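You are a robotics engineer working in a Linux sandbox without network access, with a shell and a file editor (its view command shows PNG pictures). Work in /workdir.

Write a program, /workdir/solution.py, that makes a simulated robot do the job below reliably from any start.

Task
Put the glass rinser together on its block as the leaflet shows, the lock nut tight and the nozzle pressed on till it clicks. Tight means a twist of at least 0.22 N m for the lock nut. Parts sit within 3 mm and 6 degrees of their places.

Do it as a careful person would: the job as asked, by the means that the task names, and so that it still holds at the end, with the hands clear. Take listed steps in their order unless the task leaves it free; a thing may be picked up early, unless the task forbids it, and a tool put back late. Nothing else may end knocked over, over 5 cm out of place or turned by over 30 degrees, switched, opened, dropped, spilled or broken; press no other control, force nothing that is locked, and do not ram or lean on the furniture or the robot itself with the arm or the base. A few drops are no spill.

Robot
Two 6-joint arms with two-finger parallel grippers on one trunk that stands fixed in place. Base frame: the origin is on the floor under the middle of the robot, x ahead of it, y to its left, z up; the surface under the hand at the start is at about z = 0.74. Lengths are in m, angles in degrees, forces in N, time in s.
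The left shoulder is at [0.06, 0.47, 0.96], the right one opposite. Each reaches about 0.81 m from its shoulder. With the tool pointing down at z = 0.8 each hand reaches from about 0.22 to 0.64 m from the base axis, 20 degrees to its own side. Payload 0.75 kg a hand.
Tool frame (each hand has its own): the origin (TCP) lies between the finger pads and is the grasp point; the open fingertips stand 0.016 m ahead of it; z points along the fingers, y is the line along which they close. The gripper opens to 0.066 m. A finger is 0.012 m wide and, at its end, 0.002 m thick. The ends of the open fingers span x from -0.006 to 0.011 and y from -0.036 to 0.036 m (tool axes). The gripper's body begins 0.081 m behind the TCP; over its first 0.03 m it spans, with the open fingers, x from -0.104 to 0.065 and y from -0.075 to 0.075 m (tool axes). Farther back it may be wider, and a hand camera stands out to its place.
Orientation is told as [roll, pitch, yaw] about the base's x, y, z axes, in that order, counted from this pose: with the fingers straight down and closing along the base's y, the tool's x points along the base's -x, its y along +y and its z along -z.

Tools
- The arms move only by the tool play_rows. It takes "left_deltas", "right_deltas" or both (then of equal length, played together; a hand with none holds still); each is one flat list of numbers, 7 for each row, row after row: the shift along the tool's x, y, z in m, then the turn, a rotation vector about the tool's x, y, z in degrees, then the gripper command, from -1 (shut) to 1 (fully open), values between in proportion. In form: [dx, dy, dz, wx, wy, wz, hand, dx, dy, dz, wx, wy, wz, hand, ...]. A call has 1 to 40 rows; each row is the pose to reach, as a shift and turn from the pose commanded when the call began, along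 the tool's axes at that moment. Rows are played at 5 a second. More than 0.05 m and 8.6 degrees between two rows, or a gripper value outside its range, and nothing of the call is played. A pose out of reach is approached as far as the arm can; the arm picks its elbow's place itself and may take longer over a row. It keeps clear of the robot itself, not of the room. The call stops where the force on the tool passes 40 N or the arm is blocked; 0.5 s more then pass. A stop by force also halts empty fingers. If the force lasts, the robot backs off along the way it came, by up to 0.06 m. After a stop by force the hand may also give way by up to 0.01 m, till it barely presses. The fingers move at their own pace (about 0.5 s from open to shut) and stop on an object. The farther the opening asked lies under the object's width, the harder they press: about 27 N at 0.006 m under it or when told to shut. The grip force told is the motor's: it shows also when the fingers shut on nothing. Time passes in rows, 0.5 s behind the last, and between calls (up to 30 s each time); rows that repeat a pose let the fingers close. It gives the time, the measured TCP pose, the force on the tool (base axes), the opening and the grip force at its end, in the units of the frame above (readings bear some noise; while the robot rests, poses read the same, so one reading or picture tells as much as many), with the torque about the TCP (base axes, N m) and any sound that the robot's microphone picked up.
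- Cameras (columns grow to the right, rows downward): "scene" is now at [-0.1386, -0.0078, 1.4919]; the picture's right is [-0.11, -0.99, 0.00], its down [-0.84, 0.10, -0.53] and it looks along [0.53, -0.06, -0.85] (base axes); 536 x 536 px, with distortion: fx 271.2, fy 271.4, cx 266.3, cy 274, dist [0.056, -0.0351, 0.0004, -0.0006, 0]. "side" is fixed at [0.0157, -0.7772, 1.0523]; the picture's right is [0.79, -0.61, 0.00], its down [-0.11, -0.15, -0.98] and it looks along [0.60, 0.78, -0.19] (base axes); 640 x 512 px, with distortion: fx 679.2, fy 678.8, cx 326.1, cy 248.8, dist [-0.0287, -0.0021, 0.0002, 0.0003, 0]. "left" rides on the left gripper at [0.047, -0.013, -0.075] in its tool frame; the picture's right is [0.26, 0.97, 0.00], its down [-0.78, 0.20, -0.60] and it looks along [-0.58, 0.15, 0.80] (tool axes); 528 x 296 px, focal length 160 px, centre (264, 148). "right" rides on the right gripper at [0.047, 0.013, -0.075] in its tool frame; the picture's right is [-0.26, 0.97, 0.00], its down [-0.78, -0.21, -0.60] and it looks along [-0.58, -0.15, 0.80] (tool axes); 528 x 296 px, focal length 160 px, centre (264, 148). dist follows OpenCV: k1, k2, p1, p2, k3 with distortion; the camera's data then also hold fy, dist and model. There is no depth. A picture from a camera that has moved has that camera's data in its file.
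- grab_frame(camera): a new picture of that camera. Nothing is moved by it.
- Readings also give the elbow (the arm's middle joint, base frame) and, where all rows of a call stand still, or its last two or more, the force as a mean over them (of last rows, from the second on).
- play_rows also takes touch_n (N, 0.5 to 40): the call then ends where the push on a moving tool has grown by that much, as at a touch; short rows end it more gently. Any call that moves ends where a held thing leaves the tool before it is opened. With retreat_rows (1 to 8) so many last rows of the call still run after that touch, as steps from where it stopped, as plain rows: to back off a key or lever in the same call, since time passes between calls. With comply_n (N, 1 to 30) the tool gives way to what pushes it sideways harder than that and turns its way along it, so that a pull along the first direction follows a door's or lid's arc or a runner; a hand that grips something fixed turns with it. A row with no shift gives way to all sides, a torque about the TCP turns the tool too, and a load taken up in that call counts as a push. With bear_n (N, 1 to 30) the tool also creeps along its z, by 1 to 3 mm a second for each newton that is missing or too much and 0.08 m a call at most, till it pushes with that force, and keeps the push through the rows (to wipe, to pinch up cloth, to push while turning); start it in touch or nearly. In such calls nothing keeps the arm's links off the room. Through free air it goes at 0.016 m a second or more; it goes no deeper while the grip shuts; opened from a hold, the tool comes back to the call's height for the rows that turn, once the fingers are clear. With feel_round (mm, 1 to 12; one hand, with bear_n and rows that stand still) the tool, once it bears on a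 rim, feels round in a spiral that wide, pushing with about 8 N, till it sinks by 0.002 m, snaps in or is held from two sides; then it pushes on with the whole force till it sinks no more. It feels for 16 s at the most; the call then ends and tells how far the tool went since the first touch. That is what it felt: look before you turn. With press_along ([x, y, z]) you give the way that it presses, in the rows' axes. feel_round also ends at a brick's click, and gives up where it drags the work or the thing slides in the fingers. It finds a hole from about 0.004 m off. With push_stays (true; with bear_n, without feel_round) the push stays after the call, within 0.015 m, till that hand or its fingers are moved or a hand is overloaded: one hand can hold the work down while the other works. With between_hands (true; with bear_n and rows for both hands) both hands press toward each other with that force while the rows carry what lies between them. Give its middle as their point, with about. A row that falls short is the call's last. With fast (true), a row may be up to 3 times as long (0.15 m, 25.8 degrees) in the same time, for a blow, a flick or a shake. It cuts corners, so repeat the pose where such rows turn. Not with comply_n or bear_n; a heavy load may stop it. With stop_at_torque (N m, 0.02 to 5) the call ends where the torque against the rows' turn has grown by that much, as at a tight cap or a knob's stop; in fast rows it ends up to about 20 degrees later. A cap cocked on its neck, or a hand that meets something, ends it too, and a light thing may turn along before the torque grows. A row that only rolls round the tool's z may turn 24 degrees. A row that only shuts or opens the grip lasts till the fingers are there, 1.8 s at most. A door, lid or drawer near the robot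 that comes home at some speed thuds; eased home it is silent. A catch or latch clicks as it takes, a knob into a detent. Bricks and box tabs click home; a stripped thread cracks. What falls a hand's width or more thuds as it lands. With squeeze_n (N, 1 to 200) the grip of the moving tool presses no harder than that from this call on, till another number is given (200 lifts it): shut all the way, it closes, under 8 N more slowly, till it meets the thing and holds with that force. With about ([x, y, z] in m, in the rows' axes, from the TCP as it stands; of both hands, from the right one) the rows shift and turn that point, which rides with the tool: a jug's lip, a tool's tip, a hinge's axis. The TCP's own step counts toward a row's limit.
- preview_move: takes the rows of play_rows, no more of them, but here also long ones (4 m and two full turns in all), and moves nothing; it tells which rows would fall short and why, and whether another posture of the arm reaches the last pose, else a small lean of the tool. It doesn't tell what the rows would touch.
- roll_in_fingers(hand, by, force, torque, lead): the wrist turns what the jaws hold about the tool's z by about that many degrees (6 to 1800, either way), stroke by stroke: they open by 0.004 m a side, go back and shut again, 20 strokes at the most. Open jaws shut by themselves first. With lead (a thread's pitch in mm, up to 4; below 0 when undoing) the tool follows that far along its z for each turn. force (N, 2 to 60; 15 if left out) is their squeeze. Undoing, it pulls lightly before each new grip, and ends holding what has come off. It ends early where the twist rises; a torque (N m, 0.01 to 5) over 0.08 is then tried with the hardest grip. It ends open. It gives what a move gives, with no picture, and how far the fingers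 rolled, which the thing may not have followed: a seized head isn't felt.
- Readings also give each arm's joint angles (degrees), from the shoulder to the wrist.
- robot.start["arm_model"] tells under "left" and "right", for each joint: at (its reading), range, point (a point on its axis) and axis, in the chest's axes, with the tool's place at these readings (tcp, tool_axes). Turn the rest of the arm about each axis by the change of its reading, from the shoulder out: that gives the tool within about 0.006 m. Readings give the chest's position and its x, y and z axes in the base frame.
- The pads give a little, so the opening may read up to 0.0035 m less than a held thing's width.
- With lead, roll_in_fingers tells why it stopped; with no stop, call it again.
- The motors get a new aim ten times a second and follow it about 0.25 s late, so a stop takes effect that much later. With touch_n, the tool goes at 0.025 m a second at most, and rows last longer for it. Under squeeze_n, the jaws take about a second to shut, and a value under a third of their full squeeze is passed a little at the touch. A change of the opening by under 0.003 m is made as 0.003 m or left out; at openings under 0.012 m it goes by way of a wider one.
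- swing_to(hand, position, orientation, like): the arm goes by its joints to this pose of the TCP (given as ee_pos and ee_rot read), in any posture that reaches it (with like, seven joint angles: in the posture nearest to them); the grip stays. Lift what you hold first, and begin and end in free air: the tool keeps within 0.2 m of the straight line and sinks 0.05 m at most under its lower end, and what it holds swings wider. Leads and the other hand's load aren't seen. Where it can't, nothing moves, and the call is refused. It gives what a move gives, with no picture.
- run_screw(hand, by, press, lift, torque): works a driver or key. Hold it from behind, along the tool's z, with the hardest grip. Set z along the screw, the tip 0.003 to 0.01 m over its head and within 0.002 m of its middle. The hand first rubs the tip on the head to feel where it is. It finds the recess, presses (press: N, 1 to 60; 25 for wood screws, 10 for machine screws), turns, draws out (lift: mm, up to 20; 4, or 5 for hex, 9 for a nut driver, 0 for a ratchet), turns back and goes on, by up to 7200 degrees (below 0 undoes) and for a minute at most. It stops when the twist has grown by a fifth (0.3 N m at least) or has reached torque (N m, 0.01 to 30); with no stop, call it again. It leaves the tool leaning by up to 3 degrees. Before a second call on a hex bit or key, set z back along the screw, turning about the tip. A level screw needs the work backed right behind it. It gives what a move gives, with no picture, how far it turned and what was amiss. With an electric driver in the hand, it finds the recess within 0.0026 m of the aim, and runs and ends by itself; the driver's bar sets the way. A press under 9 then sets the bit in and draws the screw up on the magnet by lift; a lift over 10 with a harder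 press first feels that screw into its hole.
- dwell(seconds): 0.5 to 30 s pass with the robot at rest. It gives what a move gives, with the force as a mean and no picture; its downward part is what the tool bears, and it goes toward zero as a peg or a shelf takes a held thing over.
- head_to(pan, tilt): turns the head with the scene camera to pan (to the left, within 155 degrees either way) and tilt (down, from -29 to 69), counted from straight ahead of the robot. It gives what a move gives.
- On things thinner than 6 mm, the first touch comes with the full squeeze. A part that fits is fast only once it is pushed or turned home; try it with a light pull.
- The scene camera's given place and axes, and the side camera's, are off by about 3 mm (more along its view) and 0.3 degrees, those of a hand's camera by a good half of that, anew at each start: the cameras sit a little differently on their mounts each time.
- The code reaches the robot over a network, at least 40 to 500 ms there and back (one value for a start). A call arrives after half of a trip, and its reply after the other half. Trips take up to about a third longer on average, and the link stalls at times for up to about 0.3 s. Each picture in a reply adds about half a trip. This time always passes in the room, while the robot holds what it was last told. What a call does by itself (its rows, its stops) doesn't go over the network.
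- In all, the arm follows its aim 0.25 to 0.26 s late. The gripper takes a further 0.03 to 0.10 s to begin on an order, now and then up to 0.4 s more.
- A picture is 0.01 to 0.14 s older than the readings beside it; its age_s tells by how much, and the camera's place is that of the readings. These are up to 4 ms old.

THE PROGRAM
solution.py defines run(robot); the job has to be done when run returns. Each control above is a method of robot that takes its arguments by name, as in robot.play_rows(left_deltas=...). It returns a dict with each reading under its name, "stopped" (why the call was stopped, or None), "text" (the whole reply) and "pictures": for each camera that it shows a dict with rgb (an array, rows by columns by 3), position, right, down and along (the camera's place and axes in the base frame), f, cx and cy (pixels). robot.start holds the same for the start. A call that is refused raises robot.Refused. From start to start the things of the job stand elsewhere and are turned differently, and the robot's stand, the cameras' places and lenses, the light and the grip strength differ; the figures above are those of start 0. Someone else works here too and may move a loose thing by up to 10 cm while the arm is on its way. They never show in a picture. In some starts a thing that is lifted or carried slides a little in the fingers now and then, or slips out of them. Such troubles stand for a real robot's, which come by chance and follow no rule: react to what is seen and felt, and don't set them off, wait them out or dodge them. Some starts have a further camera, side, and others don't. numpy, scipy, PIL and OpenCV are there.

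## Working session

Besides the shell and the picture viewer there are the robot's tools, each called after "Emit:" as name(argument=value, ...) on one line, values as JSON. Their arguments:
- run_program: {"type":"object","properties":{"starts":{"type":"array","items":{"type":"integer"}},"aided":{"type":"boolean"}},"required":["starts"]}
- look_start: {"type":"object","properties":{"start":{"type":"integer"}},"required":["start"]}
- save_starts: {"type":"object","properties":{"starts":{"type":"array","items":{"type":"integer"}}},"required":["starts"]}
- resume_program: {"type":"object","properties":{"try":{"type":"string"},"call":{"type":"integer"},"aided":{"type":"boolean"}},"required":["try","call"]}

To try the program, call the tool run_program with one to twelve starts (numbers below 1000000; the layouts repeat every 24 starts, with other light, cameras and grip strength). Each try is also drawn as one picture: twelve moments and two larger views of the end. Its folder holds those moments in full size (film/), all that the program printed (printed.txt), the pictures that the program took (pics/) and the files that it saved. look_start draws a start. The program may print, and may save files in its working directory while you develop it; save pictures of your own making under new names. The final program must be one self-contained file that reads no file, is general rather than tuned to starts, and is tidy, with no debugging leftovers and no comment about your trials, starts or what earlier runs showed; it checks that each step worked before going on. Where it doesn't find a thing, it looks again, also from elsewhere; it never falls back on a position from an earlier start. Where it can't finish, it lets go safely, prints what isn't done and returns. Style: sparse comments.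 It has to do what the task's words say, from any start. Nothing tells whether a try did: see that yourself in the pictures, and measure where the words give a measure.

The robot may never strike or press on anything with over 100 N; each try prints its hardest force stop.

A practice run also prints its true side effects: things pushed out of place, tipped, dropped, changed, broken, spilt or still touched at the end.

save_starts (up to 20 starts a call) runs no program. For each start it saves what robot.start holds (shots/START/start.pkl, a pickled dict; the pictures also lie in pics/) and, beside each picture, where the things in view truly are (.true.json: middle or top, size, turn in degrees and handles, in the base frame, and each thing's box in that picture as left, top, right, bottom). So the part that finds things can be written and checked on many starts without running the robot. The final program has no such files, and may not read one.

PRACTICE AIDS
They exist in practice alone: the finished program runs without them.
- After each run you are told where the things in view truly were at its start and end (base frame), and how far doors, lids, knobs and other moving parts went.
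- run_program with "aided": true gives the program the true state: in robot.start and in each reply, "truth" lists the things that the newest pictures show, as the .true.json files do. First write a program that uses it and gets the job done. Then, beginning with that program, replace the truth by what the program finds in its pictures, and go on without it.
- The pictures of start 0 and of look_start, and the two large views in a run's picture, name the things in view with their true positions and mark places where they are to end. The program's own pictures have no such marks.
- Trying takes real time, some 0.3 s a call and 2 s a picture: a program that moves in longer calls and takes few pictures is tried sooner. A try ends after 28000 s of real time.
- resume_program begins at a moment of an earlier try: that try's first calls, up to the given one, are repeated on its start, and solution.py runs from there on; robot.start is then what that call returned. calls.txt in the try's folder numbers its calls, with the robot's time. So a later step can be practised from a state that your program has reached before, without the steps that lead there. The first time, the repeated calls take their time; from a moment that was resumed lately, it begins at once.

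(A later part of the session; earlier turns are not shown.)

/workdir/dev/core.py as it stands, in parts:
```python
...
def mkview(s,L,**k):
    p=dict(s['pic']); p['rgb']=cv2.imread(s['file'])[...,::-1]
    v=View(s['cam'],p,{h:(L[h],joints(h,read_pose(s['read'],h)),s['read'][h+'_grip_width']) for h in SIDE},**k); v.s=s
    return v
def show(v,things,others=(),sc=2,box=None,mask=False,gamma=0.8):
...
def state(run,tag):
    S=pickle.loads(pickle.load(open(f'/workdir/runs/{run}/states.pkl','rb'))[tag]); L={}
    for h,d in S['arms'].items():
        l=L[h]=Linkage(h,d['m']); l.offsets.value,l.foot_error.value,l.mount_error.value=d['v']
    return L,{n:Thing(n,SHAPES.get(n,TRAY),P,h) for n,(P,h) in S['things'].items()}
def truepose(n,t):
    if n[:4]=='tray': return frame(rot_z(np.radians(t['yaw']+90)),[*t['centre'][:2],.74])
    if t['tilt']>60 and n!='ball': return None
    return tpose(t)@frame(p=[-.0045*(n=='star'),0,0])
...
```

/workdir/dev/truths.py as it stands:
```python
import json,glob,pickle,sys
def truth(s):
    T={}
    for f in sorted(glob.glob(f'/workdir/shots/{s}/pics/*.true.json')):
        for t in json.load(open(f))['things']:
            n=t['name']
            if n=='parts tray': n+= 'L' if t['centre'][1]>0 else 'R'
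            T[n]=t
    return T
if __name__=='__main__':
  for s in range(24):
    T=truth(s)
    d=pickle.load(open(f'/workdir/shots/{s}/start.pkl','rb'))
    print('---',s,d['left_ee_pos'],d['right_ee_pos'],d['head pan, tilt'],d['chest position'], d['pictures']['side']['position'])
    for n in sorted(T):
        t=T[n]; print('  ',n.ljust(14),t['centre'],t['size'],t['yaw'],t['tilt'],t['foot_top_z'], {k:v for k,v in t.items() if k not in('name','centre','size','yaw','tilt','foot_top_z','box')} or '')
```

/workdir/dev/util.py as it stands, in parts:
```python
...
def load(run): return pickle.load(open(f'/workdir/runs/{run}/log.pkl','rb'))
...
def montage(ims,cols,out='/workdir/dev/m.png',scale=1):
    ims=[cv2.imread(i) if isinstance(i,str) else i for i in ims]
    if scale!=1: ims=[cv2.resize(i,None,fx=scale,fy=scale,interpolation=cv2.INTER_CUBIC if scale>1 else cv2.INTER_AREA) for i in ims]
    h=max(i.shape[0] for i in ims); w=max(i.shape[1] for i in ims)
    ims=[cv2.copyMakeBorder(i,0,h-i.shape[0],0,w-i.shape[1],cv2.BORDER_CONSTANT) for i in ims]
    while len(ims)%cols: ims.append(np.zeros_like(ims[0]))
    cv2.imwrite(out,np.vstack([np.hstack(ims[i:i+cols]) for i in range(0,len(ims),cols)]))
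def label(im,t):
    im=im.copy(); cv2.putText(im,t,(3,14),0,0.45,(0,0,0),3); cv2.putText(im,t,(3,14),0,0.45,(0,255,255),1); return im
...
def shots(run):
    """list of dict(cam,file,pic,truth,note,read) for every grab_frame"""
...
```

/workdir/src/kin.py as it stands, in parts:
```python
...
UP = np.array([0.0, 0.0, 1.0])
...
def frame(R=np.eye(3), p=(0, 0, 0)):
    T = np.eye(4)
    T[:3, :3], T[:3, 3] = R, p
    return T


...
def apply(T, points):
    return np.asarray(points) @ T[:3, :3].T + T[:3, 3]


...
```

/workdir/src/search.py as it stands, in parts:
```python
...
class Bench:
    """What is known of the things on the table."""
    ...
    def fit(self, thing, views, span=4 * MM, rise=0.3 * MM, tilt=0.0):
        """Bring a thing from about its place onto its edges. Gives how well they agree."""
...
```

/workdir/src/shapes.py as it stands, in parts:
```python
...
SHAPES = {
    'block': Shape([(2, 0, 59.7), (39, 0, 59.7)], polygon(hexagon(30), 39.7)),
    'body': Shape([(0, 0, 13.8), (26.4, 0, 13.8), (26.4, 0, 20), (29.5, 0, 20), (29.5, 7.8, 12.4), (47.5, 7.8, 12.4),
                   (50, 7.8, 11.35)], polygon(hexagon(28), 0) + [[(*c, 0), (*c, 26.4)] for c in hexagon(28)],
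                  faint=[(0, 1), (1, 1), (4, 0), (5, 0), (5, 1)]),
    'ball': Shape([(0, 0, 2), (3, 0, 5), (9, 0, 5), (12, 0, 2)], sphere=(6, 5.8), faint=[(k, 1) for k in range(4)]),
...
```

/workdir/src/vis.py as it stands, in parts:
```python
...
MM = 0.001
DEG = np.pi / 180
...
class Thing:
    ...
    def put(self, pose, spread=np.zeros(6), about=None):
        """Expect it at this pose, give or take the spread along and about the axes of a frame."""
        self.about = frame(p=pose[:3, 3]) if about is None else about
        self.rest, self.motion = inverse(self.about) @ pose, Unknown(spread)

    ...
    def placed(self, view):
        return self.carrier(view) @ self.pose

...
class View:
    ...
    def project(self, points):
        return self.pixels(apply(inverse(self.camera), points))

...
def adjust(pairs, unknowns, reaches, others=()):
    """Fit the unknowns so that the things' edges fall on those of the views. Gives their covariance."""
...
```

```bash
cd /workdir/dev; cat core.py | head -60; sed -n 30,60p util.py; cat crops.py
```

```text
from util import *
import truths
for _f in ('vis','shapes','search'): exec(compile(open(f'/workdir/src/{_f}.py').read(),f'/workdir/src/{_f}.py','exec'))
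NAMES={'holding block':'block','valve body':'body','valve ball':'ball','valve spring':'spring','plunger':'plunger','rubber seal':'seal','drip dish':'dish','fibre washer':'washer','lock nut':'nut','rubber boot':'boot','press star':'star','spray nozzle':'nozzle','parts trayL':'trayL','parts trayR':'trayR'}
def linkages(start):
    out={}
    for h in SIDE:
        am=start['arm_model'][h]; T=frame(np.array(am['tool_axes']).T,np.array(am['tcp'])+[0,0,.96]); M=inverse(T)@camT(start['pictures'][h])
        M[:3,:3]=Rotation.from_matrix(M[:3,:3]).as_matrix(); out[h]=Linkage(h,M)
    return out
def mkview(s,L,**k):
    p=dict(s['pic']); p['rgb']=cv2.imread(s['file'])[...,::-1]
    v=View(s['cam'],p,{h:(L[h],joints(h,read_pose(s['read'],h)),s['read'][h+'_grip_width']) for h in SIDE},**k); v.s=s
    return v
def show(v,things,others=(),sc=2,box=None,mask=False,gamma=0.8):
    im=(255*(v.rgb[...,::-1]/255)**gamma).astype(np.uint8)
    if mask: im[v.clear==0]//=2; im[v.clear==0,2]+=50
    x0,y0=0,0
    if box is not None:
        c,r=box; x0,y0=int(c[0]-r),int(c[1]-r); im=cv2.warpAffine(im,np.float32([[1,0,-x0],[0,1,-y0]]),(2*r,2*r))
    im=cv2.resize(im,None,fx=sc,fy=sc,interpolation=cv2.INTER_CUBIC)
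    for t in things:
        s=Sighting(v,t,others)
        if len(s.uv)<1: continue
        s.match(1.5)
        for u,w,m in zip((s.uv-[x0,y0]+.5)*sc-.5,s.weight,s.miss):
            cv2.circle(im,tuple((u*8).round().astype(int)),7,(255,0,0) if w==0 else (0,255,0) if abs(m)<.4 else (0,0,255),-1,cv2.LINE_AA,3)
    return im
def tpose(t): return frame(rot_z(np.radians(t['yaw'])),[*t['centre'][:2],t['foot_top_z'][0]])
def state(run,tag):
    S=pickle.loads(pickle.load(open(f'/workdir/runs/{run}/states.pkl','rb'))[tag]); L={}
    for h,d in S['arms'].items():
        l=L[h]=Linkage(h,d['m']); l.offsets.value,l.foot_error.value,l.mount_error.value=d['v']
    return L,{n:Thing(n,SHAPES.get(n,TRAY),P,h) for n,(P,h) in S['things'].items()}
def truepose(n,t):
    if n[:4]=='tray': return frame(rot_z(np.radians(t['yaw']+90)),[*t['centre'][:2],.74])
    if t['tilt']>60 and n!='ball': return None
    return tpose(t)@frame(p=[-.0045*(n=='star'),0,0])
def survey(run):
    S=shots(run); L=linkages(load(run)[0][2]); TT={}
    for s in S: TT.update({NAMES.get(k,'leaflet'):v for k,v in s['truth'].items()})
    return L,[mkview(s,L,**(dict(slack=(3*MM,.3*DEG)) if s['cam']=='scene' else {})) for s in S],TT
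def truecal(L,V,TT):
    T={n:Thing(n,SHAPES.get(n,TRAY),truepose(n,t)) for n,t in TT.items() if n!='leaflet' and truepose(n,t) is not None}
    for t in T.values(): t.put(t.pose,[.5*MM,.5*MM,0,0,0,.5*DEG])
    for h,l in L.items():
        vs=[v for v in V if v.name==h]
        adjust([(v,fingers_of(v)) for v in vs],[l.mount_error],(14,10,7,5,3,2,1.2))
        for v in vs: v.clear=v.uncovered()
        adjust([(v,T[n]) for v in vs for n in ('trayL','trayR','block')],[l.offsets,l.foot_error],(24,24,16,16,12,8,6,4),T.values())
    big=[T[n] for n in ('trayL','trayR','block','seal','washer','nut','dish','body','boot')]
    adjust([(v,t) for v in V for t in big],[u for l in L.values() for u in (l.offsets,l.foot_error)]+[t.motion for t in big]+[v.slack for v in V if v.name=='scene'],(6,4,3,2,1.5,1.2),T.values())
    return T
np.set_printoptions(legacy='1.25')
def calibrated(run):
    L,V,TT=survey(run); C,P=pickle.load(open(f'/workdir/runs/{run}/cal2.pkl','rb')); B=Bench()
    for h,l in L.items(): l.offsets.value,l.foot_error.value,l.mount_error.value=C[h]
    for v in V: v.clear=v.uncovered()
    for n,p in P.items(): B.things[n]=Thing(n,SHAPES.get(n,LEAFLET if n=='leaflet' else TRAY),p)
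    return L,V,TT,B
    cv2.putText(im,title,(45,12),0,0.45,(0,0,0)); return im
def shots(run):
    """list of dict(cam,file,pic,truth,note,read) for every grab_frame"""
    log=load(run); files=sorted(glob.glob(f'/workdir/runs/{run}/pics/*.png'),key=lambda f:int(os.path.basename(f).split('_')[0])); files=[f for f in files if not os.path.basename(f).startswith('000_')]
    out=[]; last=log[0][2]
    grabs=[i for i,e in enumerate(log) if e[0]=='grab_frame']
    files=files[len(files)-len(grabs):]
    for i,(n,k,r,note) in enumerate(log):
        if 'left_ee_pos' in r: last=r
        if n=='grab_frame':
            f=files[len(out)]; c=k['camera']; assert c in f
            out.append(dict(cam=c,file=f,pic=r['pictures'][c],truth={t['name']+('' if t['name']!='parts tray' else 'LR'[t['centre'][1]<0]):t for t in r.get('truth',[])},note=note,read=last,call=i))
    return out
def project(p,X,C=None):
    C=camT(p) if C is None else C
    x=apply(inverse(C),X); return x[...,:2]/x[...,2:]*p['f']+[p['cx'],p['cy']]
def crop(im,c,r,size):
    M=np.array([[size/2/r,0,size/2-c[0]*size/2/r],[0,size/2/r,size/2-c[1]*size/2/r]])
    return cv2.warpAffine(im,M,(size,size),flags=cv2.INTER_CUBIC)
# crops.py run part first_call last_call [radius_px] [max] : crops round the true place of a part
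from core import *
run,part,a,b=sys.argv[1],sys.argv[2],int(sys.argv[3]),int(sys.argv[4]); r=int(sys.argv[5]) if len(sys.argv)>5 else 40; mx=int(sys.argv[6]) if len(sys.argv)>6 else 12
st=pickle.load(open(f'/workdir/runs/{run}/states.pkl','rb')); L,_=state(run,list(st)[-1]); ims=[]; T=None
for s in shots(run):
    for k,v in s['truth'].items():
        if NAMES.get(k)==part: T=v
    if a<=s['call']<=b and T:
        v=mkview(s,L); c=v.project(np.array(T['centre']))
        if -r<c[0]<v.rgb.shape[1]+r and -r<c[1]<v.rgb.shape[0]+r: ims.append(label(crop(cv2.imread(s['file']),c,r,200),str(s['call'])))
if len(ims)>mx: ims=[ims[int(i)] for i in np.linspace(0,len(ims)-1,mx)]
montage(ims,min(6,len(ims)))
```

```bash
cd /workdir/dev; cat > noz.py <<'E'
from core import *
PAD=np.array([1,0,12.6])*MM
ims=[]
for d in sorted(glob.glob('/workdir/runs/04[05]_start*')+glob.glob('/workdir/runs/050_start*')):
    run=os.path.basename(d); st=pickle.load(open(d+'/states.pkl','rb'))
    if 'nozzle_held' not in st: continue
    L,TH=state(run,'nozzle_held'); B=Bench(); B.things={n:t for n,t in TH.items() if n in SHAPES}; hold=B['nozzle'].pose; s0=B['star'].pose; p0=B['plunger'].pose
    S=[s for s in shots(run) if s['note'].get('tag')=='nozzle_held']; s=S[-1]; v=mkview(s,L); n=B['nozzle']
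    n.put(hold,[.5*MM,.4*MM,MM,DEG,1.5*DEG,0],frame(p=PAD)); adjust([(v,n)],[n.motion],(3,2,1.5,1.2),B)
    e=B.fit(B['star'],[v],3*MM,0,3*DEG); N=n.placed(v); T=s['truth']
    ts=truepose('star',T['press star'])[:2,3]; tn=np.array(T['spray nozzle']['centre'][:2])
    top=apply(p0,UP*.054); mid=apply(p0,UP*.0395); ax=B['nut'].middle
    print(run[:3],run[9:],'e %.2f gap %.1f'%(e,N[2,3]/MM-854),'star moved',((B['star'].middle-apply(s0,UP*.004))[:2]/MM).round(1),'star-plunger',((apply(s0,UP*.004)-mid)[:2]/MM).round(1),'top-mid',((top-mid)[:2]/MM).round(1),'mid-ax',((mid-ax)[:2]/MM).round(1),'noz-star',((apply(N,UP*.0115)-B['star'].middle)[:2]/MM).round(1),'true',((tn-ts)/MM).round(1))
    ims.append(label(show(v,[n,B['star'],B['plunger']],list(B),sc=2,box=(v.project(B['star'].middle),75)),run[9:]))
montage(ims[3:5]+ims[8:10]+ims[-4:],4)
E
python3 noz.py
```

```text
040 85 e 0.72 gap -1.2 star moved [0.7 0.1] star-plunger [-0.1 -0.3] top-mid [ 0.  -0.1] mid-ax [ 0.7 -1.4] noz-star [ 0.2 -0.1] true [-0.3 -1.4]
040 86 e 0.45 gap -1.1 star moved [-0.3  0.8] star-plunger [ 0.5 -0.4] top-mid [ 0.6 -1. ] mid-ax [ 1.8 -0.6] noz-star [ 1.1 -0. ] true [ 0.5 -1.5]
040 88 e 0.65 gap -0.9 star moved [-0.3  0.8] star-plunger [ 0.8 -0.7] top-mid [ 0.1 -0.2] mid-ax [-2.8 -1.3] noz-star [0.4 0.4] true [-0.4 -1.2]
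040 89 e 0.70 gap -0.9 star moved [-0.6  1.5] star-plunger [0.4 0.1] top-mid [ 0.2 -0.2] mid-ax [-2.1 -1.5] noz-star [ 0.8 -0.7] true [ 0.5 -1.8]
040 91 e 0.67 gap -1.1 star moved [-1.5 -0. ] star-plunger [1.4 0.9] top-mid [ 0.  -0.4] mid-ax [ 1.6 -0.9] noz-star [ 0.9 -0.2] true [ 1.7 -0.6]
040 94 e 0.64 gap -1.3 star moved [ 0.9 -1.4] star-plunger [-1.4 -0.4] top-mid [-0.7 -0.6] mid-ax [2.3 1.6] noz-star [0.3 1.4] true [1.1 0.1]
045 101 e 0.38 gap 1.0 star moved [-1.3  3.2] star-plunger [ 0.2 -0.1] top-mid [-0.1 -0.5] mid-ax [ 2.9 -1.3] noz-star [-0.7 -3.5] true [-3. -6.]
045 93 e 0.59 gap -1.0 star moved [ 0.2 -0.3] star-plunger [-1.  -0.1] top-mid [-0.4  0.7] mid-ax [2.3 2.9] noz-star [1.2 1.8] true [0.9 0.7]
045 97 e 0.56 gap -2.9 star moved [-0.4 -0.3] star-plunger [0.9 0. ] top-mid [ 0.5 -0. ] mid-ax [ 1.9 -0.1] noz-star [0.6 1. ] true [ 1.2 -0.7]
050 102 e 0.65 gap 10.3 star moved [0.  0.5] star-plunger [0.7 0.2] top-mid [0.9 1.2] mid-ax [1.  0.7] noz-star [-0.3  2.4] true [-0.5  0.5]
050 103 e 0.71 gap 12.9 star moved [ 0.  -0.1] star-plunger [-0.4 -0.3] top-mid [-1.   0.3] mid-ax [-1.7  0.9] noz-star [-3.  2.] true [-4.1  0.8]
050 104 e 0.64 gap 8.9 star moved [-0.1 -0.2] star-plunger [-0.2  0.1] top-mid [-0.1  1.3] mid-ax [1.5 2.6] noz-star [0.6 1.8] true [-0.1  0.1]
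050 105 e 0.70 gap 10.9 star moved [-0.3  1. ] star-plunger [-0.4 -0.2] top-mid [0.3 0.1] mid-ax [2.9 1.9] noz-star [-0.3  1.3] true [-1.7  1.4]
050 107 e 0.68 gap 11.0 star moved [-0.7  0.9] star-plunger [-0.3  0.3] top-mid [-0.2  0.1] mid-ax [2.7 2.1] noz-star [ 1.3 -0.1] true [ 0.4 -0.6]
050 108 e 0.54 gap 10.9 star moved [-1.4  0.6] star-plunger [ 0.1 -0.7] top-mid [ 0.4 -0.3] mid-ax [0.4 1. ] noz-star [-0.8  0.3] true [-2.5 -0.8]
050 110 e 0.73 gap 9.3 star moved [-0.2 -0.3] star-plunger [-0.2  0.5] top-mid [-0.4  0.6] mid-ax [-0.   0.8] noz-star [-0.4  2.5] true [0.5 1.5]
050 116 e 0.59 gap 9.9 star moved [0.3 0.1] star-plunger [-0.1  0.5] top-mid [0.2 0.9] mid-ax [1.6 1. ] noz-star [-1.1  1.8] true [-0.9  0.2]
050 118 e 0.73 gap 9.8 star moved [-0.   0.2] star-plunger [ 0.7 -0.3] top-mid [0.9 0.2] mid-ax [1.4 1.7] noz-star [0.2 2.2] true [2.1 1.2]
```

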